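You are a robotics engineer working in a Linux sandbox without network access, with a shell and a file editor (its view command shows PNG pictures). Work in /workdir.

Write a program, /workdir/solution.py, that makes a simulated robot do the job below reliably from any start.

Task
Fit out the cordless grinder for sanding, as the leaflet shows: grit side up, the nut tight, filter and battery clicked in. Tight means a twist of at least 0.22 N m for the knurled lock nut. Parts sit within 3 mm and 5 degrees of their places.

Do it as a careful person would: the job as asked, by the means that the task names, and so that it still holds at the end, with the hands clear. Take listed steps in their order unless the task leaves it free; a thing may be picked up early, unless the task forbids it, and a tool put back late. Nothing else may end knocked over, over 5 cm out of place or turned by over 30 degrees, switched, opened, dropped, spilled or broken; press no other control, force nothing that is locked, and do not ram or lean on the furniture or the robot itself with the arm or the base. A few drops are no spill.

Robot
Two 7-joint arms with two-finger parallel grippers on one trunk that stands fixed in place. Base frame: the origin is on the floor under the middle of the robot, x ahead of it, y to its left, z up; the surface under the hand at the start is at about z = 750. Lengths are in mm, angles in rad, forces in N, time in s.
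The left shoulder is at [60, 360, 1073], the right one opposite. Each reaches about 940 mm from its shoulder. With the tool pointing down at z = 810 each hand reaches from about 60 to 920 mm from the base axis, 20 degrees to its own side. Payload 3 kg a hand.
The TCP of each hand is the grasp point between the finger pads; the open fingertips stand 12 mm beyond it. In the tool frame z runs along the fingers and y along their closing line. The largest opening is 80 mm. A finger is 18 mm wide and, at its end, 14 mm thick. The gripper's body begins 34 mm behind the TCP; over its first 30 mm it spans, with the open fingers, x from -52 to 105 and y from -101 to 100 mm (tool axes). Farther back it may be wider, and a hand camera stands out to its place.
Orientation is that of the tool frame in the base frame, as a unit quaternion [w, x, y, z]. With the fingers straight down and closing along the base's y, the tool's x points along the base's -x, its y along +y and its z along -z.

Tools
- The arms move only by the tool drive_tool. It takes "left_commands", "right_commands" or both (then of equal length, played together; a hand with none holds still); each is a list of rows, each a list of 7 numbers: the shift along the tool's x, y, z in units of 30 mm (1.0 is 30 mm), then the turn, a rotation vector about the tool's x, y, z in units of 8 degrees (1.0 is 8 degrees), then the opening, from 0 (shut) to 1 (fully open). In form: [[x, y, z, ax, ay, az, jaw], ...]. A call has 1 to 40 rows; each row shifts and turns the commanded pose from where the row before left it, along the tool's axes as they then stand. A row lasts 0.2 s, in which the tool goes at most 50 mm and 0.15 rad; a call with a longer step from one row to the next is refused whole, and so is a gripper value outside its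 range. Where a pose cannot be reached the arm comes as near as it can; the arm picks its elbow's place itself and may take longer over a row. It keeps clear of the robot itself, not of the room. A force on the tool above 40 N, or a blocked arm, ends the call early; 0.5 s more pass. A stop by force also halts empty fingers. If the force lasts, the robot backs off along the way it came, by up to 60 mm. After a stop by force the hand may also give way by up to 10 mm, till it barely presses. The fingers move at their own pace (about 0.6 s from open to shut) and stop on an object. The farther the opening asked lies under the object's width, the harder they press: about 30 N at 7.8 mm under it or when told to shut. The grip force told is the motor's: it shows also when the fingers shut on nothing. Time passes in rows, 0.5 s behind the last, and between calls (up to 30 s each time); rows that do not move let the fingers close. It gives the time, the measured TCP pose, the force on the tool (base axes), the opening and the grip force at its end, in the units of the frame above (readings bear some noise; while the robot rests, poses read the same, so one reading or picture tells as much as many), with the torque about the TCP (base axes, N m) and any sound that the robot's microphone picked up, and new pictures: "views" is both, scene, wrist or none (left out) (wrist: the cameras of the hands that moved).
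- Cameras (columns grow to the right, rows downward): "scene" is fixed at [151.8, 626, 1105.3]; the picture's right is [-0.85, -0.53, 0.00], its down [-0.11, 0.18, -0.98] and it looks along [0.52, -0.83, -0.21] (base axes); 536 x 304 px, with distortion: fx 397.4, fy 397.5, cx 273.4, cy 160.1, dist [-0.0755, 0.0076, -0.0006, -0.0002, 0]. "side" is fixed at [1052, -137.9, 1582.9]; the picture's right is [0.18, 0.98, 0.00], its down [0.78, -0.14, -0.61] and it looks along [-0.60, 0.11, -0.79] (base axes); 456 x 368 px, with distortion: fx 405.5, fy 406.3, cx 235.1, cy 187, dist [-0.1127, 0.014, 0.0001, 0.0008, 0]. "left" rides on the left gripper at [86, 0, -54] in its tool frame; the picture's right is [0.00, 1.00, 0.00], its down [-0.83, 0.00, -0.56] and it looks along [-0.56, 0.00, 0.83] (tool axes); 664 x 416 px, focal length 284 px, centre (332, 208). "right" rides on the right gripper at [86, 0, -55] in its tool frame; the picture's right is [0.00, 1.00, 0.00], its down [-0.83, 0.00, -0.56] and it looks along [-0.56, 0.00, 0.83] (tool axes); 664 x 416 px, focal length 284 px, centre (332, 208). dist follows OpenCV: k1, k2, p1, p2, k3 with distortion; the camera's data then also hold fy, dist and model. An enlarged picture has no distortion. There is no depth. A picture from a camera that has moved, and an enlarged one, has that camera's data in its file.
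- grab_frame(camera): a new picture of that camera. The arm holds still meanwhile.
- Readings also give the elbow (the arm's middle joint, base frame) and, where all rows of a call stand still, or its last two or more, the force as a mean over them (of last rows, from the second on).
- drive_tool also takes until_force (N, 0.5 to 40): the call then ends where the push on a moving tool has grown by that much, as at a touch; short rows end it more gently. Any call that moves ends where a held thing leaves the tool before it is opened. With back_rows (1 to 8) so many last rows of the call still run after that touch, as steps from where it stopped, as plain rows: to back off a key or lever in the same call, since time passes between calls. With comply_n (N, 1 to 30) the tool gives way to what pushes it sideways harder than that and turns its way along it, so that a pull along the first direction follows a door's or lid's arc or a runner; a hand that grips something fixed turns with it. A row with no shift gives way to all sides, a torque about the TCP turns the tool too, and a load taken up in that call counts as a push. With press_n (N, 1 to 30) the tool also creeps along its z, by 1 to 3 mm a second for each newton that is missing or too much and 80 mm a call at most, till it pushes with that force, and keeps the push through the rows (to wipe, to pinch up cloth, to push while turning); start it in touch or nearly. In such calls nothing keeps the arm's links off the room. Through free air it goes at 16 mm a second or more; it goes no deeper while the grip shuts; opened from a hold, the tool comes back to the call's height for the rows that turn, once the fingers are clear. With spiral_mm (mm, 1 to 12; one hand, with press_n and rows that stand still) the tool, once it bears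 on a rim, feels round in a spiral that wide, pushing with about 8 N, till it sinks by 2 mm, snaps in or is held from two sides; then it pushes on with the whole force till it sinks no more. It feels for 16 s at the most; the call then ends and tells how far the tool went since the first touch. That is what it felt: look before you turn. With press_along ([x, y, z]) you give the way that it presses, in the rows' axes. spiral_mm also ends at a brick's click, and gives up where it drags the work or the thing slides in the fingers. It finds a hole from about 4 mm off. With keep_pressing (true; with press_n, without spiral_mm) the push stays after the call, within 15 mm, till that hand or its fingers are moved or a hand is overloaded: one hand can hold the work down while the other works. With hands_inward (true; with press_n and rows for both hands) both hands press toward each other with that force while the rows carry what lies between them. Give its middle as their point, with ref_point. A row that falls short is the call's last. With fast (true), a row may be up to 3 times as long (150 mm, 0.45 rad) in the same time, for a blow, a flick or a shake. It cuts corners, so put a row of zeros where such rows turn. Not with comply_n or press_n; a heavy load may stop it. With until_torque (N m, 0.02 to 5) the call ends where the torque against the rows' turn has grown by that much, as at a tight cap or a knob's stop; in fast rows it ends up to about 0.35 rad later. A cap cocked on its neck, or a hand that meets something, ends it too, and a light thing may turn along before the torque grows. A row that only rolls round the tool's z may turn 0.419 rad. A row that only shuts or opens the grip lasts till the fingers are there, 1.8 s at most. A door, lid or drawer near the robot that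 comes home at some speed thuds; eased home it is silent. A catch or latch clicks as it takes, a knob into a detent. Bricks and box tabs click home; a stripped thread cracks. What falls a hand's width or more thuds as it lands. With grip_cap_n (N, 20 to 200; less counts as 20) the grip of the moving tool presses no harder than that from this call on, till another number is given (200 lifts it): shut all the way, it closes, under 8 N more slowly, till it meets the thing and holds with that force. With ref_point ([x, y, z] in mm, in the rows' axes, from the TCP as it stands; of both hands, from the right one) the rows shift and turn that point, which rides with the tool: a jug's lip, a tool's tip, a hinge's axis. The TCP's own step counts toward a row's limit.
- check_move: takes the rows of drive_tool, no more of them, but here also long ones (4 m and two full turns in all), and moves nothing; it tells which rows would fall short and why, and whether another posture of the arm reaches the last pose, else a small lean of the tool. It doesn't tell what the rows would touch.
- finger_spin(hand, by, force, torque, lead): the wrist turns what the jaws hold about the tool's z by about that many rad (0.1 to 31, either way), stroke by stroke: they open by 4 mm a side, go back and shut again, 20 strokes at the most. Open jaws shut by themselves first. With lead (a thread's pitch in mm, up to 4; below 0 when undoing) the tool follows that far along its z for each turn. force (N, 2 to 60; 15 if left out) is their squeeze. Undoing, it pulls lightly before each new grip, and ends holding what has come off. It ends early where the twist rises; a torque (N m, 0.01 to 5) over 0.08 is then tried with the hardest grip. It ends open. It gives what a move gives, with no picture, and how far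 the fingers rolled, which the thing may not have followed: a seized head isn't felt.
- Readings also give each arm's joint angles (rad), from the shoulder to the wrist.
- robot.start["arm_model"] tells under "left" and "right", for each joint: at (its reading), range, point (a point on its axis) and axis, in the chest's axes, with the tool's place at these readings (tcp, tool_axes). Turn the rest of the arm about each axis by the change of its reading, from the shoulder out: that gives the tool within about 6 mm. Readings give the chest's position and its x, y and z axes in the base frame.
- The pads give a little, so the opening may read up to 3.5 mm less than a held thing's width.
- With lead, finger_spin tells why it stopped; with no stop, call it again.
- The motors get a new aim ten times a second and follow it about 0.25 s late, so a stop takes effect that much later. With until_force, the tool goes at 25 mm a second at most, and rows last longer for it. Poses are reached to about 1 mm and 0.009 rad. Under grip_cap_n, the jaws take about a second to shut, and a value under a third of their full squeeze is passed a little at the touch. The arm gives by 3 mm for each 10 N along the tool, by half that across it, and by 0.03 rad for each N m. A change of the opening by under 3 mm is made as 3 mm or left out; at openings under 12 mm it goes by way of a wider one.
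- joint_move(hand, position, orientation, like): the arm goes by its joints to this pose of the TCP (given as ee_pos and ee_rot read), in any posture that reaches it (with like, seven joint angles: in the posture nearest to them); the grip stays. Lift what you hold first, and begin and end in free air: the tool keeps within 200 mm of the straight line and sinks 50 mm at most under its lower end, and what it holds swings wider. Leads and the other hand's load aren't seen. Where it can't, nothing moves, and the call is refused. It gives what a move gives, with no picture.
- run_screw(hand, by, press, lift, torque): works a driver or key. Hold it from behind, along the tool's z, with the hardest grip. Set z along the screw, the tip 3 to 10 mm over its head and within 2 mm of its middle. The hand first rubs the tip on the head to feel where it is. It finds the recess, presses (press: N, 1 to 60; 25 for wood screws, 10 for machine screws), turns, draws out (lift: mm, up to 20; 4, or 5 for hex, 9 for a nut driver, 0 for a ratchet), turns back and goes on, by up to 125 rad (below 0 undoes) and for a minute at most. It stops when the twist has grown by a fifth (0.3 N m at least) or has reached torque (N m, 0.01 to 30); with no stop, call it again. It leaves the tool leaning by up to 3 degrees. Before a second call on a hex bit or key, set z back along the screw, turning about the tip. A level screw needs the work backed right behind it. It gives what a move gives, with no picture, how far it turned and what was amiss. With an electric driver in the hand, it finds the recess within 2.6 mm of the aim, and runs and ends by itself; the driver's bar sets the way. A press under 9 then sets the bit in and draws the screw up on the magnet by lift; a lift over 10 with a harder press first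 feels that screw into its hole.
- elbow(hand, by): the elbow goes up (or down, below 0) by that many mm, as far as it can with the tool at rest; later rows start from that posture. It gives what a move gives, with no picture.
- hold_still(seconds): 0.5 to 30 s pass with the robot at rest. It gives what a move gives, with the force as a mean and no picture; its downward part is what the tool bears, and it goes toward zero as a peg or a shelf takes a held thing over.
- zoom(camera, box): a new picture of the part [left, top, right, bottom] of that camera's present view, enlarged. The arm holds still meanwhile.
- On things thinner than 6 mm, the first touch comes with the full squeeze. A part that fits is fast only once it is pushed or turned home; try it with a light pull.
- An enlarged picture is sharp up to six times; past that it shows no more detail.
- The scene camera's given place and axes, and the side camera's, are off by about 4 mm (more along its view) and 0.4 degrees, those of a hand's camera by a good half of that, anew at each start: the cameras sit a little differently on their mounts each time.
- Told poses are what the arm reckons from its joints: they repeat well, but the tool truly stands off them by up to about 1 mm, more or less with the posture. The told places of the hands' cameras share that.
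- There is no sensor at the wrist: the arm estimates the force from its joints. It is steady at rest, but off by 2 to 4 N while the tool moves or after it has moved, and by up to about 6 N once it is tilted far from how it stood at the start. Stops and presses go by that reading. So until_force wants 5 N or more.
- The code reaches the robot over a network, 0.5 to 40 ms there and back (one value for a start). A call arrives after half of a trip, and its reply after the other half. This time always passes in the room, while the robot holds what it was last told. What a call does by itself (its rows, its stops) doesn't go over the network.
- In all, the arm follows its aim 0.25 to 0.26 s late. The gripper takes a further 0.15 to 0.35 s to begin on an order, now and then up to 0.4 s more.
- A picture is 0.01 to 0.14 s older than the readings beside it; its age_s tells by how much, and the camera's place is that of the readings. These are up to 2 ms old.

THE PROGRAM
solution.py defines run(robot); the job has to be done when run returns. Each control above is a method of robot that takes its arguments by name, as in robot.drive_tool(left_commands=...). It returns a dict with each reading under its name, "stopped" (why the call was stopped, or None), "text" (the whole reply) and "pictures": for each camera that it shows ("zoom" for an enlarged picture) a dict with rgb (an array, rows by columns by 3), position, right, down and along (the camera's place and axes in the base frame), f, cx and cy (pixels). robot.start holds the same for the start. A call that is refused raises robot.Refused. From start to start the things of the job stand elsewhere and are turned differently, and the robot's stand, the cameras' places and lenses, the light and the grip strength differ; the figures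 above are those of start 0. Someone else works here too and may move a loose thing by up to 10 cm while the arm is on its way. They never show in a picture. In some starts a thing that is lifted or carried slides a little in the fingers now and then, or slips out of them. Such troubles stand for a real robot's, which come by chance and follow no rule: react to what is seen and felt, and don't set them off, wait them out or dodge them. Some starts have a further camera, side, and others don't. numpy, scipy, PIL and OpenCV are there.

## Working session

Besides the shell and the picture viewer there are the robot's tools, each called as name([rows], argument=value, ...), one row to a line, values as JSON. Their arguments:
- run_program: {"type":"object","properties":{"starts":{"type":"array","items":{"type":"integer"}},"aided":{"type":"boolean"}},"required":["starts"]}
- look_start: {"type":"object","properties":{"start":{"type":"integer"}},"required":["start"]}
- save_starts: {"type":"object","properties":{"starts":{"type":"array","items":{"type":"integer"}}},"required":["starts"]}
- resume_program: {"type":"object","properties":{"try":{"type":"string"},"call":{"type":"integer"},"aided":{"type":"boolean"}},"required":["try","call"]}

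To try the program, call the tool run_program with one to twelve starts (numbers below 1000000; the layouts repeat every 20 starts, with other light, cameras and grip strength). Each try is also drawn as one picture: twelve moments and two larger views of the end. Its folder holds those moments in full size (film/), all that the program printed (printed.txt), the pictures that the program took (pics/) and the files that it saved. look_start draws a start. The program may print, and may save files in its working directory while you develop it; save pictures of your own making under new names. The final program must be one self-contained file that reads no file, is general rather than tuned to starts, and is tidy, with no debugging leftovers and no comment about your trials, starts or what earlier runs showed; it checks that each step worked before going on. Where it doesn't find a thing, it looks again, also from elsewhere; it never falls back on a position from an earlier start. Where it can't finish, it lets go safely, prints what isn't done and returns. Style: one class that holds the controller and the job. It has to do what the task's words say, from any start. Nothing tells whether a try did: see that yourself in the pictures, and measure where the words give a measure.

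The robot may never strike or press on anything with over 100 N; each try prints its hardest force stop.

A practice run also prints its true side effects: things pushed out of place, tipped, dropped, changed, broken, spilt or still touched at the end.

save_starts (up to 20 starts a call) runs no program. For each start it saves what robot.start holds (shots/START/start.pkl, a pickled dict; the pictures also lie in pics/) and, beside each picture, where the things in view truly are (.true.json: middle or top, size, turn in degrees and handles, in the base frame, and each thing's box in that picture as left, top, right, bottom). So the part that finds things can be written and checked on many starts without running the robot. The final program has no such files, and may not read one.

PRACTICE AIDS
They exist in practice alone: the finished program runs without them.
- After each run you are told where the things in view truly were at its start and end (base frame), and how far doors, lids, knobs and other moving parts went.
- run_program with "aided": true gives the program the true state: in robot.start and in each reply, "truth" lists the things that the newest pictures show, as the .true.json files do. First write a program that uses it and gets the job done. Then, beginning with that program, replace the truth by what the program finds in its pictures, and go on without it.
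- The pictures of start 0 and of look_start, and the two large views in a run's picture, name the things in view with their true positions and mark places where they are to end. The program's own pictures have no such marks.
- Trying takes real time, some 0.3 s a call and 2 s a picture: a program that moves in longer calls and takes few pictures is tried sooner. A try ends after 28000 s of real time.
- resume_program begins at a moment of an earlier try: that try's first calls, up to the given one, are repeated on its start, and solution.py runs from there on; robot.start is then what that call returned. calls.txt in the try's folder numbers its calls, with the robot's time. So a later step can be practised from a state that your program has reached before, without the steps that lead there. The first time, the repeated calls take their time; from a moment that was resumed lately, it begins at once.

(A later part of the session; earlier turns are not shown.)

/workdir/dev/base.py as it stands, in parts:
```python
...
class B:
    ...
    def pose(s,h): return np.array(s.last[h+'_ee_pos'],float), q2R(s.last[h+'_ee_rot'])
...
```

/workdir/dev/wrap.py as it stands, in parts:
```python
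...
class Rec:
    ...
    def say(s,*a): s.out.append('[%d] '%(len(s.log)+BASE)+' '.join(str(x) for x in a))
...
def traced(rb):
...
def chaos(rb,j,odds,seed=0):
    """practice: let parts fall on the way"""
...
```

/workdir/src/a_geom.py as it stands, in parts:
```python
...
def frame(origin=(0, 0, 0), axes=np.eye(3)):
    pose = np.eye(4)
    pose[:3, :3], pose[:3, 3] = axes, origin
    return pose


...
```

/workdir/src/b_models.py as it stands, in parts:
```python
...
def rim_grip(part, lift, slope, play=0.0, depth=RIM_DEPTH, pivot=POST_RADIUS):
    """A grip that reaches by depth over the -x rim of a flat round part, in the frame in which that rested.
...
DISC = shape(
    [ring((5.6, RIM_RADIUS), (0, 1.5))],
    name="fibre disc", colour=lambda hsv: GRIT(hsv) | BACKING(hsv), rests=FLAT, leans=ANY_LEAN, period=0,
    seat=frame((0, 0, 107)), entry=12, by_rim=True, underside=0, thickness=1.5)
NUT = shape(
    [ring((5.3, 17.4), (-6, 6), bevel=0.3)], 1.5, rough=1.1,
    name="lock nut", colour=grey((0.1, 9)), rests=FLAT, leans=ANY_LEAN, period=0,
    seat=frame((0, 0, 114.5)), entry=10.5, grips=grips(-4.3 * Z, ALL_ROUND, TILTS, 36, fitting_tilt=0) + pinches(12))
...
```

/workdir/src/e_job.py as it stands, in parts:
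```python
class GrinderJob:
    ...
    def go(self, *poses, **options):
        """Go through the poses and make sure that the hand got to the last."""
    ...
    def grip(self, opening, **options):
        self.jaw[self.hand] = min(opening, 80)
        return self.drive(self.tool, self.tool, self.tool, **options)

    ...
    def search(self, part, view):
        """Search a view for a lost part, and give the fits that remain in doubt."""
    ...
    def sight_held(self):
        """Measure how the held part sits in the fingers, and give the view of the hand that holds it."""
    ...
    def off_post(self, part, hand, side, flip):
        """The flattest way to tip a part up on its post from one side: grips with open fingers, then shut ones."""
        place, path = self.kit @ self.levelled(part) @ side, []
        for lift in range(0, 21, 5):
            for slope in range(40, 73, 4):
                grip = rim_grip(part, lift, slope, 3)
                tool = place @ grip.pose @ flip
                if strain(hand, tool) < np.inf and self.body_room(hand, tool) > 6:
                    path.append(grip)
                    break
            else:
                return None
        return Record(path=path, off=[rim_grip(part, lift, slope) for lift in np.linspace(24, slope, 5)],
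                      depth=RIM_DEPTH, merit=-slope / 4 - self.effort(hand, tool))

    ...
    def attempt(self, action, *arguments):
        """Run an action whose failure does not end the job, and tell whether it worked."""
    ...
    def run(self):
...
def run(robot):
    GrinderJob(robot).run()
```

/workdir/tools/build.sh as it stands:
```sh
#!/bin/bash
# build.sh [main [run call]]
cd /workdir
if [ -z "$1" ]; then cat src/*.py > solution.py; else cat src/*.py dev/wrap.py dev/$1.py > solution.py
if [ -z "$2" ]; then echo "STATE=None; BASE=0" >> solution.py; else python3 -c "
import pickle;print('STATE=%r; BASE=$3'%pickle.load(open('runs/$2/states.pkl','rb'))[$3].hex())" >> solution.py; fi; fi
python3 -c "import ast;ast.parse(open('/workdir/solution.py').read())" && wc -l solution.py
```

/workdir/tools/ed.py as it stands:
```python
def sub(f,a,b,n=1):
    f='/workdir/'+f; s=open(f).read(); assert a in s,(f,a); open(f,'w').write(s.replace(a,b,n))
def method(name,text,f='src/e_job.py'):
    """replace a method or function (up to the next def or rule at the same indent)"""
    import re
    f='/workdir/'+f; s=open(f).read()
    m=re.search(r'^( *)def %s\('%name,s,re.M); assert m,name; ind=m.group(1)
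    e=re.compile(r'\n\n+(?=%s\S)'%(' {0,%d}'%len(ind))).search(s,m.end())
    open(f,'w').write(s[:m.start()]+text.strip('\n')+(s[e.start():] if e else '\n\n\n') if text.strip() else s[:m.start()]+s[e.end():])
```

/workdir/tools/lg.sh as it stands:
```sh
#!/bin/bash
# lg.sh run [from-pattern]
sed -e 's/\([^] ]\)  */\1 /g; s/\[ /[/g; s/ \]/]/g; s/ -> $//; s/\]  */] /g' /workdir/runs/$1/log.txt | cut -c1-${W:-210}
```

run_program(starts=[100,102,103,104,105,106,107,109,110,118])

```text
start 100: the program ran to its end; ended at 750 s after 413 calls; force stops 0; side effects: none; picture: runs/050_start100/film.png
truly, at the start (base frame, mm): disc guard middle [710.0, 147.0, 785.0], turned -90.0 degrees; brass inner flange middle [466.0, -22.0, 764.0], turned 73.0 degrees; rubber backing pad middle [715.0, 0.0, 803.0], turned -90.0 degrees; red fibre disc middle [715.0, -135.0, 805.0], turned -90.0 degrees; knurled lock nut middle [642.0, -319.0, 774.0], turned 103.0 degrees; orange dust filter middle [710.0, -285.0, 793.0], turned -90.0 degrees; battery pack middle [576.0, 182.0, 792.0], turned 100.0 degrees; used sanding disc middle [535.0, 405.0, 851.0], turned -90.0 degrees; grinder pad middle [535.0, 405.0, 844.0], turned to 0.0 degrees (shut 0.0, open 360.0); glue spreader middle [575.0, 555.0, 1021.0], turned -65.0 degrees; flat file middle [605.0, 325.0, 752.0], turned 3.0 degrees; angle grinder middle [656.0, 405.0, 786.0], turned 180.0 degrees; cordless grinder middle [604.0, -71.0, 833.0], turned -90.0 degrees; cut-off glue bottle middle [575.0, 555.0, 885.0], turned -90.0 degrees; laminate chip middle [390.0, -365.0, 751.0], turned -30.0 degrees
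truly, at the end (base frame, mm): disc guard middle [606.0, -163.0, 857.0], turned -91.0 degrees; brass inner flange middle [606.0, -181.0, 856.0], turned -145.0 degrees; rubber backing pad middle [606.0, -180.0, 868.0], turned 1.0 degrees; red fibre disc middle [604.0, -180.0, 876.0], turned 9.0 degrees; knurled lock nut middle [605.0, -180.0, 882.0], turned 12.0 degrees; orange dust filter middle [605.0, -30.0, 831.0], turned -90.0 degrees; battery pack middle [606.0, 45.0, 822.0], turned -90.0 degrees; glue spreader middle [575.0, 555.0, 1021.0], turned -65.0 degrees; used sanding disc middle [535.0, 405.0, 851.0], turned -90.0 degrees; cut-off glue bottle middle [575.0, 555.0, 885.0], turned -90.0 degrees; angle grinder middle [656.0, 405.0, 786.0], turned 180.0 degrees; laminate chip middle [390.0, -365.0, 751.0], turned -30.0 degrees
truly, parts that move: grinder pad turns from 0 (shut) to 360 (open) degrees: 0 at the start, 0 to 0 on the way, 0 at the end
The grinder is fitted out.

start 102: the program ran to its end; ended at 693 s after 370 calls; force stops 0; side effects: none; picture: runs/050_start102/film.png
truly, at the start (base frame, mm): disc guard middle [710.0, 297.0, 785.0], turned -90.0 degrees; brass inner flange middle [521.0, -192.0, 772.0], turned 108.0 degrees; rubber backing pad middle [715.0, 150.0, 803.0], turned -90.0 degrees; red fibre disc middle [715.0, 15.0, 805.0], turned -90.0 degrees; knurled lock nut middle [630.0, -136.0, 774.0], turned 57.0 degrees; orange dust filter middle [710.0, -135.0, 793.0], turned -90.0 degrees; battery pack middle [647.0, 402.0, 784.0], turned 90.0 degrees; used sanding disc middle [535.0, 555.0, 851.0], turned -90.0 degrees; grinder pad middle [535.0, 555.0, 844.0], turned to 0.0 degrees (shut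 0.0, open 360.0); flat file middle [605.0, 475.0, 752.0], turned 3.0 degrees; angle grinder middle [656.0, 555.0, 786.0], turned 180.0 degrees; glue spreader middle [575.0, 705.0, 1021.0], turned -65.0 degrees; grinder switch middle [633.0, 589.0, 780.0], slid to 0.0 (shut 0.0, open 11.0); cordless grinder middle [604.0, 79.0, 833.0], turned -90.0 degrees; cut-off glue bottle middle [575.0, 705.0, 885.0], turned -90.0 degrees; grinder leaflet middle [866.0, 65.0, 901.0], turned -90.0 degrees
truly, at the end (base frame, mm): disc guard middle [604.0, -11.0, 857.0], turned -90.0 degrees; brass inner flange middle [605.0, -30.0, 856.0], turned 113.0 degrees; rubber backing pad middle [604.0, -29.0, 868.0], turned 1.0 degrees; red fibre disc middle [604.0, -31.0, 876.0], turned 39.0 degrees; knurled lock nut middle [604.0, -30.0, 882.0], turned 142.0 degrees; orange dust filter middle [605.0, 120.0, 831.0], turned -90.0 degrees; battery pack middle [605.0, 196.0, 822.0], turned -90.0 degrees; used sanding disc middle [535.0, 555.0, 851.0], turned -90.0 degrees; grinder pad middle [535.0, 555.0, 844.0], turned to 0.0 degrees (shut 0.0, open 360.0); glue spreader middle [575.0, 705.0, 1021.0], turned -65.0 degrees
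truly, parts that move: grinder pad turns from 0 (shut) to 360 (open) degrees: 0 at the start, 0 to 0 on the way, 0 at the end; grinder switch slides from 0 (shut) to 11 (open) mm: 0 at the start, 0 to 0 on the way, 0 at the end
The grinder is fitted out.

start 103: the program ran to its end; ended at 636 s after 339 calls; force stops 0; side effects: none; picture: runs/050_start103/film.png
truly, at the start (base frame, mm): disc guard middle [726.0, 376.0, 785.0], turned -165.0 degrees; brass inner flange middle [555.0, 207.0, 772.0], turned 3.0 degrees; rubber backing pad middle [765.0, 200.0, 803.0], turned -90.0 degrees; red fibre disc middle [765.0, 65.0, 805.0], turned -90.0 degrees; knurled lock nut middle [688.0, -88.0, 774.0], turned -112.0 degrees; orange dust filter middle [760.0, -85.0, 792.0], turned -90.0 degrees; battery pack middle [615.0, 347.0, 806.0], turned -90.0 degrees; used sanding disc middle [585.0, 605.0, 851.0], turned -90.0 degrees; grinder pad middle [585.0, 605.0, 844.0], turned to 0.0 degrees (shut 0.0, open 360.0); glue spreader middle [625.0, 755.0, 1021.0], turned -65.0 degrees; cut-off glue bottle middle [625.0, 755.0, 885.0], turned -90.0 degrees; flat file middle [655.0, 525.0, 752.0], turned 3.0 degrees; angle grinder middle [706.0, 605.0, 786.0], turned -180.0 degrees; laminate chip middle [525.0, 685.0, 751.0], turned -65.0 degrees
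truly, at the end (base frame, mm): disc guard middle [655.0, 36.0, 857.0], turned -90.0 degrees; brass inner flange middle [656.0, 19.0, 856.0], turned 7.0 degrees; rubber backing pad middle [656.0, 19.0, 868.0], turned 1.0 degrees; red fibre disc middle [655.0, 18.0, 876.0], turned 16.0 degrees; knurled lock nut middle [655.0, 18.0, 882.0], turned -118.0 degrees; orange dust filter middle [656.0, 168.0, 831.0], turned -90.0 degrees; battery pack middle [656.0, 244.0, 822.0], turned -90.0 degrees; used sanding disc middle [585.0, 605.0, 851.0], turned -90.0 degrees; grinder pad middle [585.0, 605.0, 844.0], turned to 0.0 degrees (shut 0.0, open 360.0); glue spreader middle [625.0, 755.0, 1021.0], turned -65.0 degrees
truly, parts that move: grinder pad turns from 0 (shut) to 360 (open) degrees: 0 at the start, 0 to 0 on the way, 0 at the end
The grinder is fitted out.

start 104: the program ran to its end; ended at 784 s after 450 calls; force stops 0; side effects: none; picture: runs/050_start104/film.png
truly, at the start (base frame, mm): disc guard middle [710.0, 147.0, 785.0], turned -90.0 degrees; brass inner flange middle [539.0, -24.0, 772.0], turned 80.0 degrees; rubber backing pad middle [715.0, 0.0, 803.0], turned -90.0 degrees; red fibre disc middle [715.0, -135.0, 805.0], turned -90.0 degrees; knurled lock nut middle [676.0, -211.0, 774.0], turned 2.0 degrees; orange dust filter middle [710.0, -285.0, 793.0], turned -90.0 degrees; battery pack middle [595.0, 251.0, 774.0], turned 80.0 degrees; glue spreader middle [575.0, 555.0, 1021.0], turned -65.0 degrees; used sanding disc middle [535.0, 405.0, 851.0], turned -90.0 degrees; grinder pad middle [535.0, 405.0, 844.0], turned to 0.0 degrees (shut 0.0, open 360.0); cordless grinder middle [604.0, -71.0,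 833.0], turned -90.0 degrees; cut-off glue bottle middle [575.0, 555.0, 885.0], turned -90.0 degrees; angle grinder middle [656.0, 405.0, 786.0], turned 180.0 degrees; flat file middle [605.0, 325.0, 752.0], turned 3.0 degrees; laminate chip middle [390.0, -365.0, 751.0], turned -30.0 degrees; grinder kit board middle [720.0, -85.0, 785.0], turned -90.0 degrees
truly, at the end (base frame, mm): disc guard middle [607.0, -165.0, 857.0], turned -91.0 degrees; brass inner flange middle [607.0, -183.0, 856.0], turned 34.0 degrees; rubber backing pad middle [607.0, -184.0, 868.0], turned 2.0 degrees; red fibre disc middle [606.0, -184.0, 876.0], turned 11.0 degrees; knurled lock nut middle [607.0, -184.0, 882.0], turned -4.0 degrees; orange dust filter middle [607.0, -34.0, 831.0], turned -90.0 degrees; battery pack middle [607.0, 42.0, 822.0], turned -90.0 degrees; glue spreader middle [575.0, 555.0, 1021.0], turned -65.0 degrees; used sanding disc middle [535.0, 405.0, 851.0], turned -90.0 degrees; grinder pad middle [535.0, 405.0, 844.0], turned to 0.0 degrees (shut 0.0, open 360.0); cut-off glue bottle middle [575.0, 555.0, 885.0], turned -90.0 degrees; angle grinder middle [656.0, 405.0, 786.0], turned 180.0 degrees; laminate chip middle [390.0, -365.0, 751.0], turned -30.0 degrees
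truly, parts that move: grinder pad turns from 0 (shut) to 360 (open) degrees: 0 at the start, 0 to 0 on the way, 0 at the end
Fitting the flange: the flange slipped out of the fingers.
The grinder is fitted out.

start 105: the program ran to its end; ended at 670 s after 375 calls; force stops 0; side effects: none; picture: runs/050_start105/film.png
truly, at the start (base frame, mm): disc guard middle [686.0, 362.0, 768.0], turned 64.0 degrees; brass inner flange middle [499.0, -138.0, 754.0], turned 157.0 degrees; rubber backing pad middle [765.0, 100.0, 803.0], turned -90.0 degrees; red fibre disc middle [765.0, -35.0, 805.0], turned -90.0 degrees; knurled lock nut middle [682.0, -175.0, 774.0], turned -51.0 degrees; orange dust filter middle [760.0, -185.0, 793.0], turned -90.0 degrees; battery pack middle [615.0, 247.0, 806.0], turned -90.0 degrees; used sanding disc middle [585.0, 505.0, 851.0], turned -90.0 degrees; grinder pad middle [585.0, 505.0, 844.0], turned to 0.0 degrees (shut 0.0, open 360.0); glue spreader middle [625.0, 655.0, 1021.0], turned -65.0 degrees; cordless grinder middle [654.0, 29.0, 833.0], turned -90.0 degrees; flat file middle [655.0, 425.0, 752.0], turned 3.0 degrees; angle grinder middle [706.0, 505.0, 786.0], turned -180.0 degrees; cut-off glue bottle middle [625.0, 655.0, 885.0], turned -90.0 degrees; laminate chip middle [440.0, -265.0, 751.0], turned -30.0 degrees; laminate chip middle [525.0, 585.0, 751.0], turned -65.0 degrees
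truly, at the end (base frame, mm): disc guard middle [655.0, -62.0, 857.0], turned -91.0 degrees; brass inner flange middle [655.0, -79.0, 856.0], turned 157.0 degrees; rubber backing pad middle [655.0, -79.0, 868.0], turned 2.0 degrees; red fibre disc middle [654.0, -81.0, 876.0], turned 20.0 degrees; knurled lock nut middle [654.0, -80.0, 882.0], turned -55.0 degrees; orange dust filter middle [655.0, 70.0, 831.0], turned -90.0 degrees; battery pack middle [655.0, 145.0, 822.0], turned -90.0 degrees; used sanding disc middle [585.0, 505.0, 851.0], turned -90.0 degrees; glue spreader middle [625.0, 655.0, 1021.0], turned -65.0 degrees; grinder pad middle [585.0, 505.0, 844.0], turned to 0.0 degrees (shut 0.0, open 360.0); cut-off glue bottle middle [625.0, 655.0, 885.0], turned -90.0 degrees
truly, parts that move: grinder pad turns from 0 (shut) to 360 (open) degrees: 0 at the start, 0 to 0 on the way, 0 at the end
The grinder is fitted out.

start 106: the program ran to its end; ended at 789 s after 443 calls; force stops 0; side effects: none; picture: runs/050_start106/film.png
truly, at the start (base frame, mm): disc guard middle [692.0, 247.0, 771.0], turned -5.0 degrees; brass inner flange middle [537.0, 38.0, 772.0], turned -94.0 degrees; rubber backing pad middle [715.0, 0.0, 803.0], turned -90.0 degrees; red fibre disc middle [715.0, -135.0, 805.0], turned -90.0 degrees; knurled lock nut middle [676.0, -225.0, 774.0], turned 58.0 degrees; orange dust filter middle [710.0, -285.0, 793.0], turned -90.0 degrees; battery pack middle [600.0, 277.0, 778.0], turned 93.0 degrees; glue spreader middle [575.0, 555.0, 1021.0], turned -65.0 degrees; used sanding disc middle [535.0, 405.0, 851.0], turned -90.0 degrees; grinder pad middle [535.0, 405.0, 844.0], turned to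 0.0 degrees (shut 0.0, open 360.0); cordless grinder middle [604.0, -71.0, 833.0], turned -90.0 degrees; cut-off glue bottle middle [575.0, 555.0, 885.0], turned -90.0 degrees; angle grinder middle [656.0, 405.0, 786.0], turned 180.0 degrees; grinder kit board middle [720.0, -85.0, 785.0], turned -90.0 degrees; flat file middle [605.0, 325.0, 752.0], turned 3.0 degrees; grinder switch middle [633.0, 439.0, 780.0], slid to 0.0 (shut 0.0, open 11.0)
truly, at the end (base frame, mm): disc guard middle [605.0, -162.0, 857.0], turned -91.0 degrees; brass inner flange middle [605.0, -181.0, 856.0], turned -98.0 degrees; rubber backing pad middle [605.0, -181.0, 868.0], turned -1.0 degrees; red fibre disc middle [605.0, -181.0, 876.0], turned 6.0 degrees; knurled lock nut middle [605.0, -181.0, 882.0], turned -101.0 degrees; orange dust filter middle [605.0, -31.0, 831.0], turned -90.0 degrees; battery pack middle [605.0, 45.0, 822.0], turned -91.0 degrees; glue spreader middle [575.0, 555.0, 1021.0], turned -65.0 degrees; used sanding disc middle [535.0, 405.0, 851.0], turned -90.0 degrees; grinder pad middle [535.0, 405.0, 844.0], turned to 0.0 degrees (shut 0.0, open 360.0); cut-off glue bottle middle [575.0, 555.0, 885.0], turned -90.0 degrees; angle grinder middle [656.0, 405.0, 786.0], turned 180.0 degrees; laminate chip middle [390.0, -365.0, 751.0], turned -30.0 degrees
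truly, parts that move: grinder pad turns from 0 (shut) to 360 (open) degrees: 0 at the start, 0 to 0 on the way, 0 at the end; grinder switch slides from 0 (shut) to 11 (open) mm: 0 at the start, 0 to 0 on the way, 0 at the end
The grinder is fitted out.

start 107: the program ran to its end; ended at 705 s after 385 calls; force stops 0; side effects: none; picture: runs/050_start107/film.png
truly, at the start (base frame, mm): disc guard middle [710.0, 147.0, 785.0], turned -90.0 degrees; brass inner flange middle [443.0, -348.0, 754.0], turned 110.0 degrees; rubber backing pad middle [715.0, 0.0, 803.0], turned -90.0 degrees; red fibre disc middle [715.0, -135.0, 805.0], turned -90.0 degrees; knurled lock nut middle [718.0, -228.0, 774.0], turned -110.0 degrees; orange dust filter middle [710.0, -285.0, 792.0], turned -90.0 degrees; battery pack middle [594.0, 197.0, 792.0], turned 107.0 degrees; used sanding disc middle [535.0, 405.0, 851.0], turned -90.0 degrees; grinder pad middle [535.0, 405.0, 844.0], turned to 0.0 degrees (shut 0.0, open 360.0); cordless grinder middle [604.0, -71.0, 833.0], turned -90.0 degrees; glue spreader middle [575.0, 555.0, 1021.0], turned -65.0 degrees; flat file middle [605.0, 325.0, 752.0], turned 3.0 degrees; angle grinder middle [656.0, 405.0, 786.0], turned -180.0 degrees; laminate chip middle [390.0, -365.0, 751.0], turned -30.0 degrees; grinder kit board middle [720.0, -85.0, 785.0], turned -90.0 degrees; cut-off glue bottle middle [575.0, 555.0, 885.0], turned -90.0 degrees
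truly, at the end (base frame, mm): disc guard middle [605.0, -162.0, 857.0], turned -90.0 degrees; brass inner flange middle [606.0, -180.0, 856.0], turned 111.0 degrees; rubber backing pad middle [605.0, -180.0, 868.0], turned 0.0 degrees; red fibre disc middle [604.0, -181.0, 876.0], turned 9.0 degrees; knurled lock nut middle [605.0, -180.0, 882.0], turned -119.0 degrees; orange dust filter middle [605.0, -30.0, 831.0], turned -90.0 degrees; battery pack middle [605.0, 45.0, 822.0], turned -90.0 degrees; glue spreader middle [575.0, 555.0, 1021.0], turned -65.0 degrees; used sanding disc middle [535.0, 405.0, 851.0], turned -90.0 degrees; grinder pad middle [535.0, 405.0, 844.0], turned to 0.0 degrees (shut 0.0, open 360.0); cut-off glue bottle middle [575.0, 555.0, 885.0], turned -90.0 degrees; angle grinder middle [656.0, 405.0, 786.0], turned -180.0 degrees; laminate chip middle [390.0, -365.0, 751.0], turned -30.0 degrees
truly, parts that move: grinder pad turns from 0 (shut) to 360 (open) degrees: 0 at the start, 0 to 0 on the way, 0 at the end
The grinder is fitted out.

start 109: the program ran to its end; ended at 738 s after 405 calls; force stops 0; side effects: none; picture: runs/050_start109/film.png
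truly, at the start (base frame, mm): disc guard middle [663.0, 296.0, 785.0], turned -180.0 degrees; brass inner flange middle [443.0, -10.0, 754.0], turned 172.0 degrees; rubber backing pad middle [715.0, 100.0, 803.0], turned -90.0 degrees; red fibre disc middle [715.0, -35.0, 805.0], turned -90.0 degrees; knurled lock nut middle [636.0, -158.0, 774.0], turned 147.0 degrees; orange dust filter middle [710.0, -185.0, 792.0], turned -90.0 degrees; battery pack middle [565.0, 269.0, 792.0], turned -141.0 degrees; cordless grinder middle [604.0, 29.0, 833.0], turned -90.0 degrees; used sanding disc middle [535.0, 505.0, 851.0], turned -90.0 degrees; laminate chip middle [390.0, -265.0, 751.0], turned -30.0 degrees; grinder pad middle [535.0, 505.0, 844.0], turned to 0.0 degrees (shut 0.0, open 360.0); glue spreader middle [575.0, 655.0, 1021.0], turned -65.0 degrees; laminate chip middle [720.0, -300.0, 751.0], turned 50.0 degrees; grinder kit board middle [720.0, 15.0, 785.0], turned -90.0 degrees; flat file middle [605.0, 425.0, 752.0], turned 3.0 degrees; angle grinder middle [656.0, 505.0, 786.0], turned 180.0 degrees
truly, at the end (base frame, mm): disc guard middle [605.0, -62.0, 857.0], turned -90.0 degrees; brass inner flange middle [606.0, -79.0, 856.0], turned 171.0 degrees; rubber backing pad middle [605.0, -80.0, 868.0], turned 2.0 degrees; red fibre disc middle [604.0, -80.0, 876.0], turned 38.0 degrees; knurled lock nut middle [605.0, -80.0, 882.0], turned 112.0 degrees; orange dust filter middle [605.0, 70.0, 831.0], turned -90.0 degrees; battery pack middle [605.0, 145.0, 822.0], turned -90.0 degrees; glue spreader middle [575.0, 655.0, 1021.0], turned -65.0 degrees; used sanding disc middle [535.0, 505.0, 851.0], turned -90.0 degrees; grinder pad middle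 [535.0, 505.0, 844.0], turned to 0.0 degrees (shut 0.0, open 360.0); cut-off glue bottle middle [575.0, 655.0, 885.0], turned -90.0 degrees
truly, parts that move: grinder pad turns from 0 (shut) to 360 (open) degrees: 0 at the start, 0 to 0 on the way, 0 at the end; grinder switch slides from 0 (shut) to 11 (open) mm: 0 at the start, 0 to 0 on the way, 0 at the end
The grinder is fitted out.

start 110: the program ran to its end; ended at 807 s after 436 calls; force stops 0; side effects: none; picture: runs/050_start110/film.png
truly, at the start (base frame, mm): disc guard middle [760.0, 197.0, 785.0], turned -90.0 degrees; brass inner flange middle [507.0, -97.0, 754.0], turned 177.0 degrees; rubber backing pad middle [765.0, 50.0, 803.0], turned -90.0 degrees; red fibre disc middle [765.0, -85.0, 805.0], turned -90.0 degrees; knurled lock nut middle [620.0, -227.0, 774.0], turned -78.0 degrees; orange dust filter middle [760.0, -235.0, 793.0], turned -90.0 degrees; battery pack middle [634.0, 281.0, 788.0], turned 90.0 degrees; used sanding disc middle [585.0, 455.0, 851.0], turned -90.0 degrees; grinder pad middle [585.0, 455.0, 844.0], turned to 0.0 degrees (shut 0.0, open 360.0); flat file middle [655.0, 375.0, 752.0], turned 3.0 degrees; glue spreader middle [625.0, 605.0, 1021.0], turned -65.0 degrees; angle grinder middle [706.0, 455.0, 786.0], turned -180.0 degrees; cordless grinder middle [654.0, -21.0, 833.0], turned -90.0 degrees; cut-off glue bottle middle [625.0, 605.0, 885.0], turned -90.0 degrees; laminate chip middle [440.0, -315.0, 751.0], turned -30.0 degrees; plywood block middle [795.0, 583.0, 759.0], turned -2.0 degrees
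truly, at the end (base frame, mm): disc guard middle [656.0, -112.0, 857.0], turned -90.0 degrees; brass inner flange middle [656.0, -129.0, 856.0], turned 177.0 degrees; rubber backing pad middle [656.0, -130.0, 868.0], turned -10.0 degrees; red fibre disc middle [654.0, -130.0, 876.0], turned 12.0 degrees; knurled lock nut middle [655.0, -130.0, 882.0], turned 128.0 degrees; orange dust filter middle [655.0, 20.0, 831.0], turned -90.0 degrees; battery pack middle [655.0, 95.0, 822.0], turned -90.0 degrees; glue spreader middle [625.0, 605.0, 1021.0], turned -65.0 degrees; used sanding disc middle [585.0, 455.0, 851.0], turned -90.0 degrees; grinder pad middle [585.0, 455.0, 844.0], turned to 0.0 degrees (shut 0.0, open 360.0); cut-off glue bottle middle [625.0, 605.0, 885.0], turned -90.0 degrees
truly, parts that move: grinder pad turns from 0 (shut) to 360 (open) degrees: 0 at the start, 0 to 0 on the way, 0 at the end
The grinder is fitted out.

start 118: the program ran to its end; ended at 804 s after 426 calls; force stops 0; side effects: none; picture: runs/050_start118/film.png
truly, at the start (base frame, mm): disc guard middle [760.0, 347.0, 785.0], turned -90.0 degrees; brass inner flange middle [510.0, 68.0, 754.0], turned -55.0 degrees; rubber backing pad middle [765.0, 200.0, 803.0], turned -90.0 degrees; red fibre disc middle [765.0, 65.0, 805.0], turned -90.0 degrees; knurled lock nut middle [632.0, -64.0, 774.0], turned -170.0 degrees; orange dust filter middle [760.0, -85.0, 793.0], turned -90.0 degrees; battery pack middle [658.0, 362.0, 792.0], turned 166.0 degrees; used sanding disc middle [585.0, 605.0, 851.0], turned -90.0 degrees; grinder pad middle [585.0, 605.0, 844.0], turned to 0.0 degrees (shut 0.0, open 360.0); glue spreader middle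 [625.0, 755.0, 1021.0], turned -65.0 degrees; flat file middle [655.0, 525.0, 752.0], turned 3.0 degrees; cordless grinder middle [654.0, 129.0, 833.0], turned -90.0 degrees; angle grinder middle [706.0, 605.0, 786.0], turned 180.0 degrees; cut-off glue bottle middle [625.0, 755.0, 885.0], turned -90.0 degrees; laminate chip middle [440.0, -165.0, 751.0], turned -30.0 degrees; laminate chip middle [525.0, 685.0, 751.0], turned -65.0 degrees
truly, at the end (base frame, mm): disc guard middle [654.0, 31.0, 857.0], turned -90.0 degrees; brass inner flange middle [655.0, 13.0, 856.0], turned -56.0 degrees; rubber backing pad middle [654.0, 13.0, 868.0], turned 16.0 degrees; red fibre disc middle [653.0, 13.0, 876.0], turned 41.0 degrees; knurled lock nut middle [654.0, 13.0, 882.0], turned 156.0 degrees; orange dust filter middle [655.0, 163.0, 831.0], turned -91.0 degrees; battery pack middle [656.0, 238.0, 822.0], turned -90.0 degrees; used sanding disc middle [585.0, 605.0, 851.0], turned -90.0 degrees; grinder pad middle [585.0, 605.0, 844.0], turned to 0.0 degrees (shut 0.0, open 360.0); glue spreader middle [625.0, 755.0, 1021.0], turned -65.0 degrees
truly, parts that move: grinder pad turns from 0 (shut) to 360 (open) degrees: 0 at the start, 0 to 0 on the way, 0 at the end
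Fitting the fibre disc: the fingers did not get hold of the fibre disc.
The grinder is fitted out.
```

```bash
cd /workdir && cat > tools/moved.sh <<'E'
#!/bin/bash
# big kit moves, big forces, refused and short moves in runs
for d in /workdir/runs/$1_*; do python3 - $d <<'P'
import re,sys,numpy as np
for l in open(sys.argv[1]+'/log.txt'):
    l=re.sub(r'\s+',' ',l)
    m=re.search(r'sight_kit.*moved \[([^\]]*)\]',l)
    f=re.search(r'\* (left|right) (\{.*\})? ?\[[^\]]*\] F \[([^\]]*)\]',l)
    if m and np.abs(np.array(m.group(1).split(),float)[:2]).max()>2.6 or f and np.linalg.norm(np.array(f.group(3).split(),float))>(24 if f.group(2) else 12) or 'REFUSED' in l or 'unwind' in l or 'limit at' in l or 'blocked' in l or 'TRACE' in l: print(sys.argv[1].split('start')[-1],l[:150])
P
done
E
chmod +x tools/moved.sh; tools/moved.sh 050
```

```text
100 [86] sight_kit view -> moved [-2.9 -2.5 -1.03] kit <[ 597.1 -182.2 769.8] [-0.3 0.1 -0.8]> s0.58 n264 
100 [92] sight_kit view -> moved [ 3.87 -0.89 -0.07] kit <[ 605.1 -180.2 767.9] [-0.2 0.2 0.2]> s0.77 n265 
100 [224] unwind -> 
100 [389] unwind -> 
104 [202] sight_kit -> moved [ 2.49 -4.78 -0.64] kit <[ 605.6 -184.5 767.2] [-0.1 0.1 0. ]> s0.89 n560 
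104 [236] unwind -> 
106 [22] sight_kit -> moved [-4.03 1.74 0.1 ] kit <[ 603.7 -179.7 769.2] [-0.1 -0. -0.1]> s0.70 n693 
107 [198] unwind -> 
110 [379] unwind -> 
118 [159] sight_kit -> moved [-1.43 -5.63 0.45] kit <[652.7 13.3 767.9] [ 0. 0.2 -0.2]> s0.86 n592 
118 [289] sight_kit -> moved [ 2.67 -1.59 1.34] kit <[657.4 10.7 768.9] [-0.2 -0.2 -1.1]> s0.75 n362 
```

```bash
cd /workdir && W=200 tools/lg.sh 050_start118 | awk '/install fibre/{f=1} /watch_spindle/{f=0} f' | cut -c1-170 | head -64; echo; W=200 tools/lg.sh 050_start104 | awk '/install fibre/{f=1} /watch_spindle/{f=0} f' | cut -c1-170 | tail -22
```

```text
[135] install fibre disc -> (169s)
[135] is_fitted fibre disc -> False
[135] lay_on fibre disc !! the fingers did not get hold of the fibre disc
[135] fetch fibre disc !! the fingers did not get hold of the fibre disc
[135] approach fibre disc -> {left <[2.1 23.6 7.8] [-7.7 -176.8 28.]> d13 w55 r180 <[0. 0. 107.] [0. 0. 25.]>} (20s)
[135] plan_rim fibre disc -> {left <[-8.5 31.9 7.5] [-22.5 170.7 -39.4]> d13 w37 r180 <[0. 0. 107.] [0. 0. 25.]>}
[135] travel <[748.7 120.7 854.] [-23. 170.5 -39.4]> -> 5 calls room 20 j [-0.3 0.9 0.7 1.7 -0.2 0.5 0.5] (8s)
[137] * left [-72.3 -32.1 157.8] F [2.9 -0.4 -0.5] o 79.9 
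[140] sight_kit -> moved [0.45 -0.02 -1.31] kit <[654.8 20.2 769.3] [-0.1 0.1 0.2]> s0.86 n98
[141] sight fibre disc -> True <[108.8 45.3 35.2] [0.3 0.4 0.]> m0.95 n184
[142] plan_rim fibre disc -> {left <[2.1 23.6 7.8] [-7.7 -176.8 28.]> d13 w55 r180 <[0. 0. 107.] [0. 0. 25.]>}
[142] travel <[766.8 103.6 854.7] [-7.4 -176.8 28.2]> -> 2 calls room 25 j [-0.2 1. 0.6 1.3 -0.3 0.9 0.3]
[144] sight_kit -> moved [0.14 -0.73 -1.52] kit <[655.2 19.4 767.3] [0.1 0. 0.4]> s0.70 n144
[145] sight fibre disc -> True <[110.1 44.4 36.] [-0.2 0.3 0.]> m0.95 n188
[147] * left [112.2 84.7 86.8] F [2.4 0.4 -1.1] o 61.0 
[148] * left {'until_force': 9} [113.3 67.4 44.2] F [2. 2.6 -0.5] o 61.0 
[148] take_by_rim fibre disc {left <[2.1 23.6 7.8] [-7.7 -176.8 28.]> d13 w55 r180 <[0. 0. 107.] [0. 0. 25.]>} !! the fingers did not get hold of the fibre disc
[149] * left [111.7 68.4 44.2] F [2.8 1.5 -0.5] o 55.0 
[150] * left [113. 77. 47.3] F [2.9 -0.1 -1.1] o 35.0 
[151] * left [112.8 80.4 51.3] F [0.4 3.3 -0.5] o 29.4 
[152] * left [113.9 82.8 57.3] F [0.1 5. -1.] o 22.1 
[153] * left [114.1 84.5 59.9] F [1.8 7.6 -3.1] o 18.3 
[154] * left [114.2 86.1 58.6] F [0.8 9.6 -1.5] o 4.3 
[155] * left [111.8 75.6 71.5] F [0.1 -0.4 1.3] o 0.0 stopped in row 7 (left hand): the held thing left the tool
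[156] recover
[156] find fibre disc -> (49s)
[156] survey [110.15 44.4 36.03] -> (49s)
[156] look_at [60. 44.4 0.] -> view
[156] travel <[650.8 64.2 998.7] [-0. -171. -0.]> -> 2 calls room 25 j [-0.1 0.6 0.6 1.5 -0.3 1.3 0.6]
[159] * left [-4.6 45.6 231.9] F [1.7 1.5 0.4] o 79.7 
[159] sight_kit -> moved [-1.43 -5.63 0.45] kit <[652.7 13.3 767.9] [0. 0.2 -0.2]> s0.86 n592
[160] sight fibre disc -> False <[110.1 44.4 36.] [-0.2 0.3 0.]> m0.37 n131
[161] sight lock nut -> True <[-23.2 -84.4 6.4] [-0.4 -0.1 -0.]> m0.78 n119
[162] sight filter -> True <[105.2 -105.7 -1.] [0.1 0.4 -0.]> m0.93 n222
[163] search fibre disc view -> None (21s)
[163] look_at [60. 134.4 0.] -> view (10s)
[163] travel <[690.2 147.5 1006.5] [-0. -161. -0.]> -> 2 calls room 25 j [-0.1 0.7 0.6 1.2 -0.3 1.6 0.5] (9s)
[165] sight_kit -> moved [-0.28 -1.48 0.36] kit <[651.3 12.7 767.9] [0.2 0.4 -0.3]> s0.85 n636
[166] sight filter -> True <[107.4 -104.9 -1.2] [-0.2 -0.2 0.2]> m0.92 n258
[167] search fibre disc view -> <[108.7 17.8 27.4] [32.5 -8.2 -2.2]> (12s)
[167] examine fibre disc <[106.5 15.3 28.8] [28.6 -10.2 1.5]> -> {part=fibre disc place=<[108.7 17.8 27.4] [32.5 -8.2 -2.2]> merit=0.89} (6s)
[168] is_fitted fibre disc -> False
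[168] lay_on fibre disc -> (71s)
[168] fetch fibre disc -> <[0. 0. 107.] [0. 0. 25.]> (24s)
[168] approach fibre disc -> {left <[12.5 46.6 3.3] [-17.9 -135.8 102.3]> d13 w7 r180 <[0. 0. 107.] [0. 0. 25.]>} (11s)
[168] plan_rim fibre disc -> {left <[12.5 46.6 3.3] [-17.9 -135.8 102.3]> d13 w7 r180 <[0. 0. 107.] [0. 0. 25.]>}
[168] travel <[781.9 93.8 858.2] [-23.5 -160.6 58.7]> -> 2 calls room 19 j [-0.2 1.2 0.8 1. -0. 1.2 -0.1]
[170] sight_kit -> moved [1.56 0.8 0.03] kit <[653.4 13.2 767.1] [0.1 0.1 -0.2]> s0.82 n141
[171] sight fibre disc -> True <[107.7 17.1 27.3] [32.6 -8.3 -2.2]> m0.98 n168
[173] * left [129.5 81.6 90.8] F [2.2 -0.3 0.] o 13.0 
[174] * left {'until_force': 9} [118.7 54.1 56.4] F [0.3 0.2 0.9] o 13.0 
[174] take_by_rim fibre disc {left <[12.5 46.6 3.3] [-17.9 -135.8 102.3]> d13 w7 r180 <[0. 0. 107.] [0. 0. 25.]>} -> (13s)
[175] * left [119.2 53.8 57.6] F [-0.4 0.3 0.4] o 8.0 
[176] * left [119.3 52.6 59.4] F [-0.2 -0.8 2.8] o 2.8 
[177] * left [116.3 39.3 74.5] F [0.6 4.3 3.1] o 0.7 
[178] sight_held -> in hand <[0.3 0.7 49.3] [69.2 -69.3 69.2]> at <[105.2 9.5 64.5] [45.6 35.8 -99.4]> m0.99
[179] travel <[550.7 -34.3 910.4] [-87.7 56.3 -47.]> -> 5 calls room 13 j [0.4 0.7 0.6 2. -1.9 1.6 -2.2] (23s)

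[175] approach fibre disc -> {left <[-8.5 31.9 7.5] [152.8 20.1 4.6]> d13 w37 r0 <[0. 0. 107.] [0. 0. 25.]>} (17s)
[175] plan_rim fibre disc -> {left <[-7.5 28.2 7.6] [156.8 20.6 4.]> d13 w44 r0 <[0. 0. 107.] [0. 0. 25.]>}
[175] travel <[703.1 -92.1 853.2] [156.8 20.8 4.]> -> 4 calls room 25 j [0.3 0.9 0.4 1.4 -0.1 0.6 -2.3] (5s)
[177] * left [-71.7 -35.1 187.7] F [0.7 -0.9 -2.6] o 80.0 
[179] sight_kit -> moved [-0.17 0.2 -0.6] kit <[603.7 -179.8 767.5] [0.1 0.1 -0.3]> s0.88 n190
[180] sight fibre disc -> True <[110.4 44.7 36.2] [0.1 0.1 -0.]> m0.94 n187
[181] plan_rim fibre disc -> {left <[-8.5 31.9 7.5] [152.8 20.1 4.6]> d13 w37 r0 <[0. 0. 107.] [0. 0. 25.]>}
[181] travel <[701.1 -84.9 851.7] [153. 19.7 4.5]> -> 2 calls room 22 j [0.2 0.9 0.5 1.5 -0. 0.5 -2.4]
[183] sight_kit -> moved [0.04 0.63 0.46] kit <[603.9 -179.2 767.9] [0. -0. -0.3]> s0.86 n176
[184] sight fibre disc -> True <[110.3 44.7 35.7] [0.2 -0.1 -0.]> m0.94 n184
[186] * left [96.2 95.4 84.2] F [-1. 0.1 -1.1] o 42.9 
[187] * left {'until_force': 9} [101.8 75.6 44.1] F [-1.4 0.2 0.4] o 42.9 
[187] take_by_rim fibre disc {left <[-8.5 31.9 7.5] [152.8 20.1 4.6]> d13 w37 r0 <[0. 0. 107.] [0. 0. 25.]>} -> (35s)
[188] * left [101.6 76.6 42.7] F [-2. -0.6 1.1] o 36.9 
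[189] * left [101.2 79.1 47.5] F [-0.8 0.2 -1.8] o 30.9 
[190] * left [99.6 82.5 51.8] F [-1.6 0.4 -0.8] o 22.9 
[191] * left [100.3 84.8 56.1] F [-2.4 3. -1.6] o 17.4 
[192] * left [101. 84.2 61.1] F [-3.5 7.9 -1.4] o 15.3 
[193] * left [101.8 83.5 64.3] F [-2.5 6.3 3.6] o 4.2 
[194] * left [103.3 62.7 83.5] F [-1.9 -0.6 0.] o 0.7 
[195] sight_held -> in hand <[-0.6 -0.5 48.9] [-69. -69.3 -69.2]> at <[110. 37.3 73.3] [36.9 47.7 -68.7]> m0.90
[196] travel <[501.1 -225.8 911.1] [61.4 96.2 80.1]> -> 4 calls room 13 j [1.4 1. -0.4 1.3 -1.1 1.3 0.7] (14s)
```

```bash
cd /workdir && cat > tools/rimf.py <<'E'
import re,glob,sys,numpy as np
for d in sorted(sum((glob.glob('/workdir/runs/%s_*'%a) for a in sys.argv[1:]),[])):
    L=[re.sub(r'\s+',' ',l) for l in open(d+'/log.txt')]; out=[]
    for i,l in enumerate(L):
        m=re.search(r'take_by_rim (\w+) .*\{(\w+) <\[([^\]]*)\].* w(\d+)',l)
        if m:
            u=np.array(m.group(3).split(),float)*(1,1,0); u/=np.linalg.norm(u); F=[];O=[]
            for k in L[i-1:i+12]:
                f=re.search(r'F \[([^\]]*)\] o ([\d.]+)',k)
                if f: F.append(np.array(f.group(1).split(),float)@u); O.append(float(f.group(2)))
                if 'sight_held' in k or 'recover' in k: break
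            z=[re.search(r'in hand <\[([^\]]*)\]',k) for k in L[i:i+40]]; z=[x.group(1).split()[2] for x in z if x]
            out.append('%s %s w%s F %s o %s z %s'%(m.group(1)[:3],m.group(2)[0],m.group(4),' '.join('%.0f'%(f-F[0]) for f in F[1:7]),O[5:7],z[1:2]))
    print(d[-11:].replace('_start',' '),' || '.join(out))
E
python3 tools/rimf.py 047 050
```

```text
047 51 bac l w28 F 1 -1 0 -0 1 -0 o [11.6, 6.7] z ['50.9'] || fib l w37 F -0 -1 0 -1 -0 -4 o [13.9, 6.0] z ['49.']
047 53 bac l w28 F 1 1 0 1 1 -1 o [11.5, 6.8] z ['51.1'] || fib l w37 F -0 -0 0 -2 -1 -1 o [14.0, 6.0] z ['50.9']
047 54 bac l w28 F 0 -1 -0 -1 -0 -2 o [11.0, 6.8] z ['50.5'] || fib l w37 F 0 0 2 -0 1 -1 o [14.1, 6.5] z ['49.7']
047 55 bac l w28 F -1 -0 0 -0 0 -1 o [11.4, 6.6] z ['50.8'] || fib l w37 F 0 -1 -2 -1 -2 -2 o [13.8, 5.1] z ['53.9']
047 56 bac l w28 F 0 1 1 2 2 -0 o [11.8, 6.5] z [] || bac l w34 F -0 1 9 12 3 1 o [5.9, 5.3] z ['54.'] || fib l w37 F -1 1 0 -0 -1 -3 o [14.1, 5.5] z ['50.']
047 59 bac l w28 F 1 0 0 -1 -1 -2 o [11.5, 6.8] z ['49.6'] || fib l w37 F -0 -1 -0 -1 -1 -4 o [13.9, 6.1] z ['47.8']
047 68 bac l w28 F -1 1 1 -0 2 -0 o [11.2, 6.5] z ['50.'] || fib l w37 F -1 -2 -2 -2 -2 -4 o [13.9, 6.1] z ['49.2']
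047 69 bac l w28 F -1 0 2 2 3 0 o [11.2, 6.7] z ['49.9']
047 77 bac l w25 F 2 2 -0 2 1 0 o [11.2, 6.7] z ['57.'] || fib l w37 F 1 -1 1 4 -2 -3 o [15.4, 7.0] z ['48.1']
047 81 bac l w28 F -0 -0 1 0 -1 0 o [11.2, 7.0] z ['51.2'] || fib l w37 F -0 -1 3 7 -1 -2 o [15.3, 7.0] z ['48.']
50 100 bac l w28 F -0 0 0 -0 -1 o [6.6] z ['50.2'] || fib l w37 F -1 -1 1 3 6 -3 o [14.8, 5.5] z ['49.3']
50 102 bac l w28 F 0 0 -1 -0 0 -2 o [11.6, 6.4] z ['51.3'] || fib l w37 F 0 0 1 0 -0 -4 o [14.0, 5.6] z ['50.3']
50 103 bac l w28 F 1 1 1 1 1 1 o [11.7, 6.7] z ['49.6'] || fib l w55 F 0 1 5 2 2 -1 o [16.6, 7.0] z ['50.6']
50 104 bac l w28 F 0 -1 -1 0 -1 -1 o [11.4, 6.9] z ['51.4'] || fib l w37 F -1 -0 0 3 8 6 o [15.3, 4.2] z ['56.6']
50 105 bac l w28 F -0 1 1 0 -1 o [6.9] z ['49.7'] || fib l w37 F 0 -0 2 6 0 -1 o [15.0, 6.4] z ['48.9']
50 106 bac l w28 F 1 2 3 1 -0 o [6.5] z ['50.4'] || fib l w37 F 0 0 3 4 2 -4 o [14.9, 5.0] z ['50.1']
50 107 bac l w28 F -0 -1 0 -1 -0 -2 o [11.8, 6.8] z ['51.'] || fib l w37 F -1 1 1 2 -1 -2 o [14.6, 5.9] z ['49.4']
50 109 bac l w28 F 1 2 2 2 2 1 o [11.3, 6.6] z ['50.5'] || fib l w37 F 0 -1 0 -0 -1 -2 o [14.2, 6.5] z ['47.5']
50 110 bac l w32 F -1 0 -1 -0 1 -1 o [10.9, 7.0] z ['50.1'] || fib l w37 F -1 -1 1 -1 -1 -1 o [14.8, 6.2] z ['49.7']
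50 118 bac l w28 F 2 -0 -2 1 -3 o [6.9] z ['50.4'] || fib l w55 F -1 -3 1 2 5 7 o [18.3, 4.3] z [] || fib l w7 F -0 -1 4 o [] z ['49.4']
```

```bash
cd /workdir && python3 - <<'E'
exec(open('tools/ed.py').read())
sub('src/e_job.py','''        """The flattest way to tip a part up on its post from one side: grips with open fingers, then shut ones."""
''','''        """The flattest way to tip a part up on its post from one side: grips with open fingers, then shut ones.

        The thin disc binds on the post's pin if it is pushed, so the fingers draw back a little as they rise.
        """
''')
sub('src/e_job.py','''                grip = rim_grip(part, lift, slope, 3)
''','''                grip = rim_grip(part, lift, slope, 3)
                grip.pose[0, 3] -= lift / 10 * (part is DISC)
''')
E
cat > dev/m_pick.py <<'E'
def main(rb):
    j=traced(rb); j.attempt(j.fetch,DISC)
    if j.held: j.go(frame(20*Z)@j.tool); j.sight_held()
E
tools/build.sh m_pick 050_start118 135
```

```text
1975 solution.py
```

resume_program(try="050_start118", call=135)

```text
start 118: the program ran to its end; ended at 256 s after 28 calls; force stops 0; side effects: sg disc is still touched; picture: runs/051_start118/film.png
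truly, at the start (base frame, mm): disc guard middle [760.0, 347.0, 785.0], turned -90.0 degrees; brass inner flange middle [510.0, 68.0, 754.0], turned -55.0 degrees; rubber backing pad middle [765.0, 200.0, 803.0], turned -90.0 degrees; red fibre disc middle [765.0, 65.0, 805.0], turned -90.0 degrees; knurled lock nut middle [632.0, -64.0, 774.0], turned -170.0 degrees; orange dust filter middle [760.0, -85.0, 793.0], turned -90.0 degrees; battery pack middle [658.0, 362.0, 792.0], turned 166.0 degrees; used sanding disc middle [585.0, 605.0, 851.0], turned -90.0 degrees; grinder pad middle [585.0, 605.0, 844.0], turned to 0.0 degrees (shut 0.0, open 360.0); glue spreader middle [625.0, 755.0, 1021.0], turned -65.0 degrees; flat file middle [655.0, 525.0, 752.0], turned 3.0 degrees; cordless grinder middle [654.0, 129.0, 833.0], turned -90.0 degrees; angle grinder middle [706.0, 605.0, 786.0], turned 180.0 degrees; cut-off glue bottle middle [625.0, 755.0, 885.0], turned -90.0 degrees; laminate chip middle [440.0, -165.0, 751.0], turned -30.0 degrees; laminate chip middle [525.0, 685.0, 751.0], turned -65.0 degrees
truly, at the end (base frame, mm): disc guard middle [655.0, 38.0, 857.0], turned -91.0 degrees; brass inner flange middle [656.0, 19.0, 856.0], turned -56.0 degrees; rubber backing pad middle [655.0, 19.0, 868.0], turned 17.0 degrees; red fibre disc middle [765.0, 57.0, 859.0], turned -78.0 degrees; knurled lock nut middle [632.0, -65.0, 774.0], turned -170.0 degrees; orange dust filter middle [760.0, -86.0, 793.0], turned -90.0 degrees; battery pack middle [659.0, 361.0, 792.0], turned 169.0 degrees; grinder kit board middle [770.0, 113.0, 785.0], turned -90.0 degrees; cordless grinder middle [654.0, 128.0, 832.0], turned -90.0 degrees; grinder leaflet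 middle [916.0, 113.0, 901.0], turned -90.0 degrees; laminate chip middle [770.0, -200.0, 751.0], turned 50.0 degrees; laminate chip middle [440.0, -165.0, 751.0], turned -30.0 degrees
truly, parts that move: grinder pad turns from 0 (shut) to 360 (open) degrees: 0 at the start, 0 to 0 on the way, 0 at the end
```

```bash
cd /workdir && grep -n "install fibre" runs/050_start104/log.txt | cut -c1-50; python3 tools/rimf.py 051; W=150 tools/lg.sh 051_start118 | tail -14
```

```text
199:[175]  install fibre disc  ->  (94s)
51 118 fib l w55 F -1 -2 -0 1 -1 -2 o [16.5, 7.3] z ['49.2']
[149] sight fibre disc -> True <[110.4 44.1 36.1] [-0.2 0.4 0.]> m0.95 n185
[151] * left [114.8 81.3 87.6] F [2.4 1.1 0.3] o 61.0 
[152] * left {'until_force': 9} [112.1 68. 43.6] F [1.6 1.8 0.2] o 61.0 
[152] take_by_rim fibre disc {left <[2.1 23.6 7.8] [-7.7 -176.8 28.]> d13 w55 r180 <[0. 0. 107.] [0. 0. 25.]>} -> (34s)
[153] * left [112.2 68. 43.6] F [1.7 1. 0.] o 55.0 
[154] * left [114.3 76.6 48.1] F [0.9 0.3 -1.8] o 35.0 
[155] * left [113.3 80.5 51.5] F [-0.9 1.9 0.8] o 29.1 
[156] * left [113.8 84. 56.5] F [1. 3.3 0.8] o 22.5 
[157] * left [113.4 83.2 61.5] F [1.2 0.4 0.3] o 16.5 
[158] * left [114.2 82.8 65.4] F [0. -0.2 6.1] o 7.3 
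[159] * left [111.5 60.7 87.5] F [2.6 -3.8 1.9] o 1.1 
[160] sight_held -> in hand <[0.2 0.8 49.2] [69.1 -69.3 69.2]> at <[109. 38.2 73.4] [49.6 46. -85.3]> m0.99
[162] sight_held -> in hand <[0. 0.7 49.2] [68.9 -69.3 69.1]> at <[109.1 38.3 93.6] [49.6 46.1 -85.2]> m0.99
[163] real 62 s, in calls 53
```

```bash
cd /workdir && cat > dev/m_chaos2.py <<'E'
def main(rb):
    j=traced(rb); rb.say('CHAOS',chaos(rb,j,{'fibre disc':1},5)); ins=j.install
    def install(part,step):
        if part is NUT: raise ValueError('enough')
        ins(part,step)
    j.install=install
    try: j.run()
    except ValueError as e:
        if 'enough' not in str(e): raise
        print('DISC DONE')
E
tools/build.sh m_chaos2
```

```text
1982 solution.py
```

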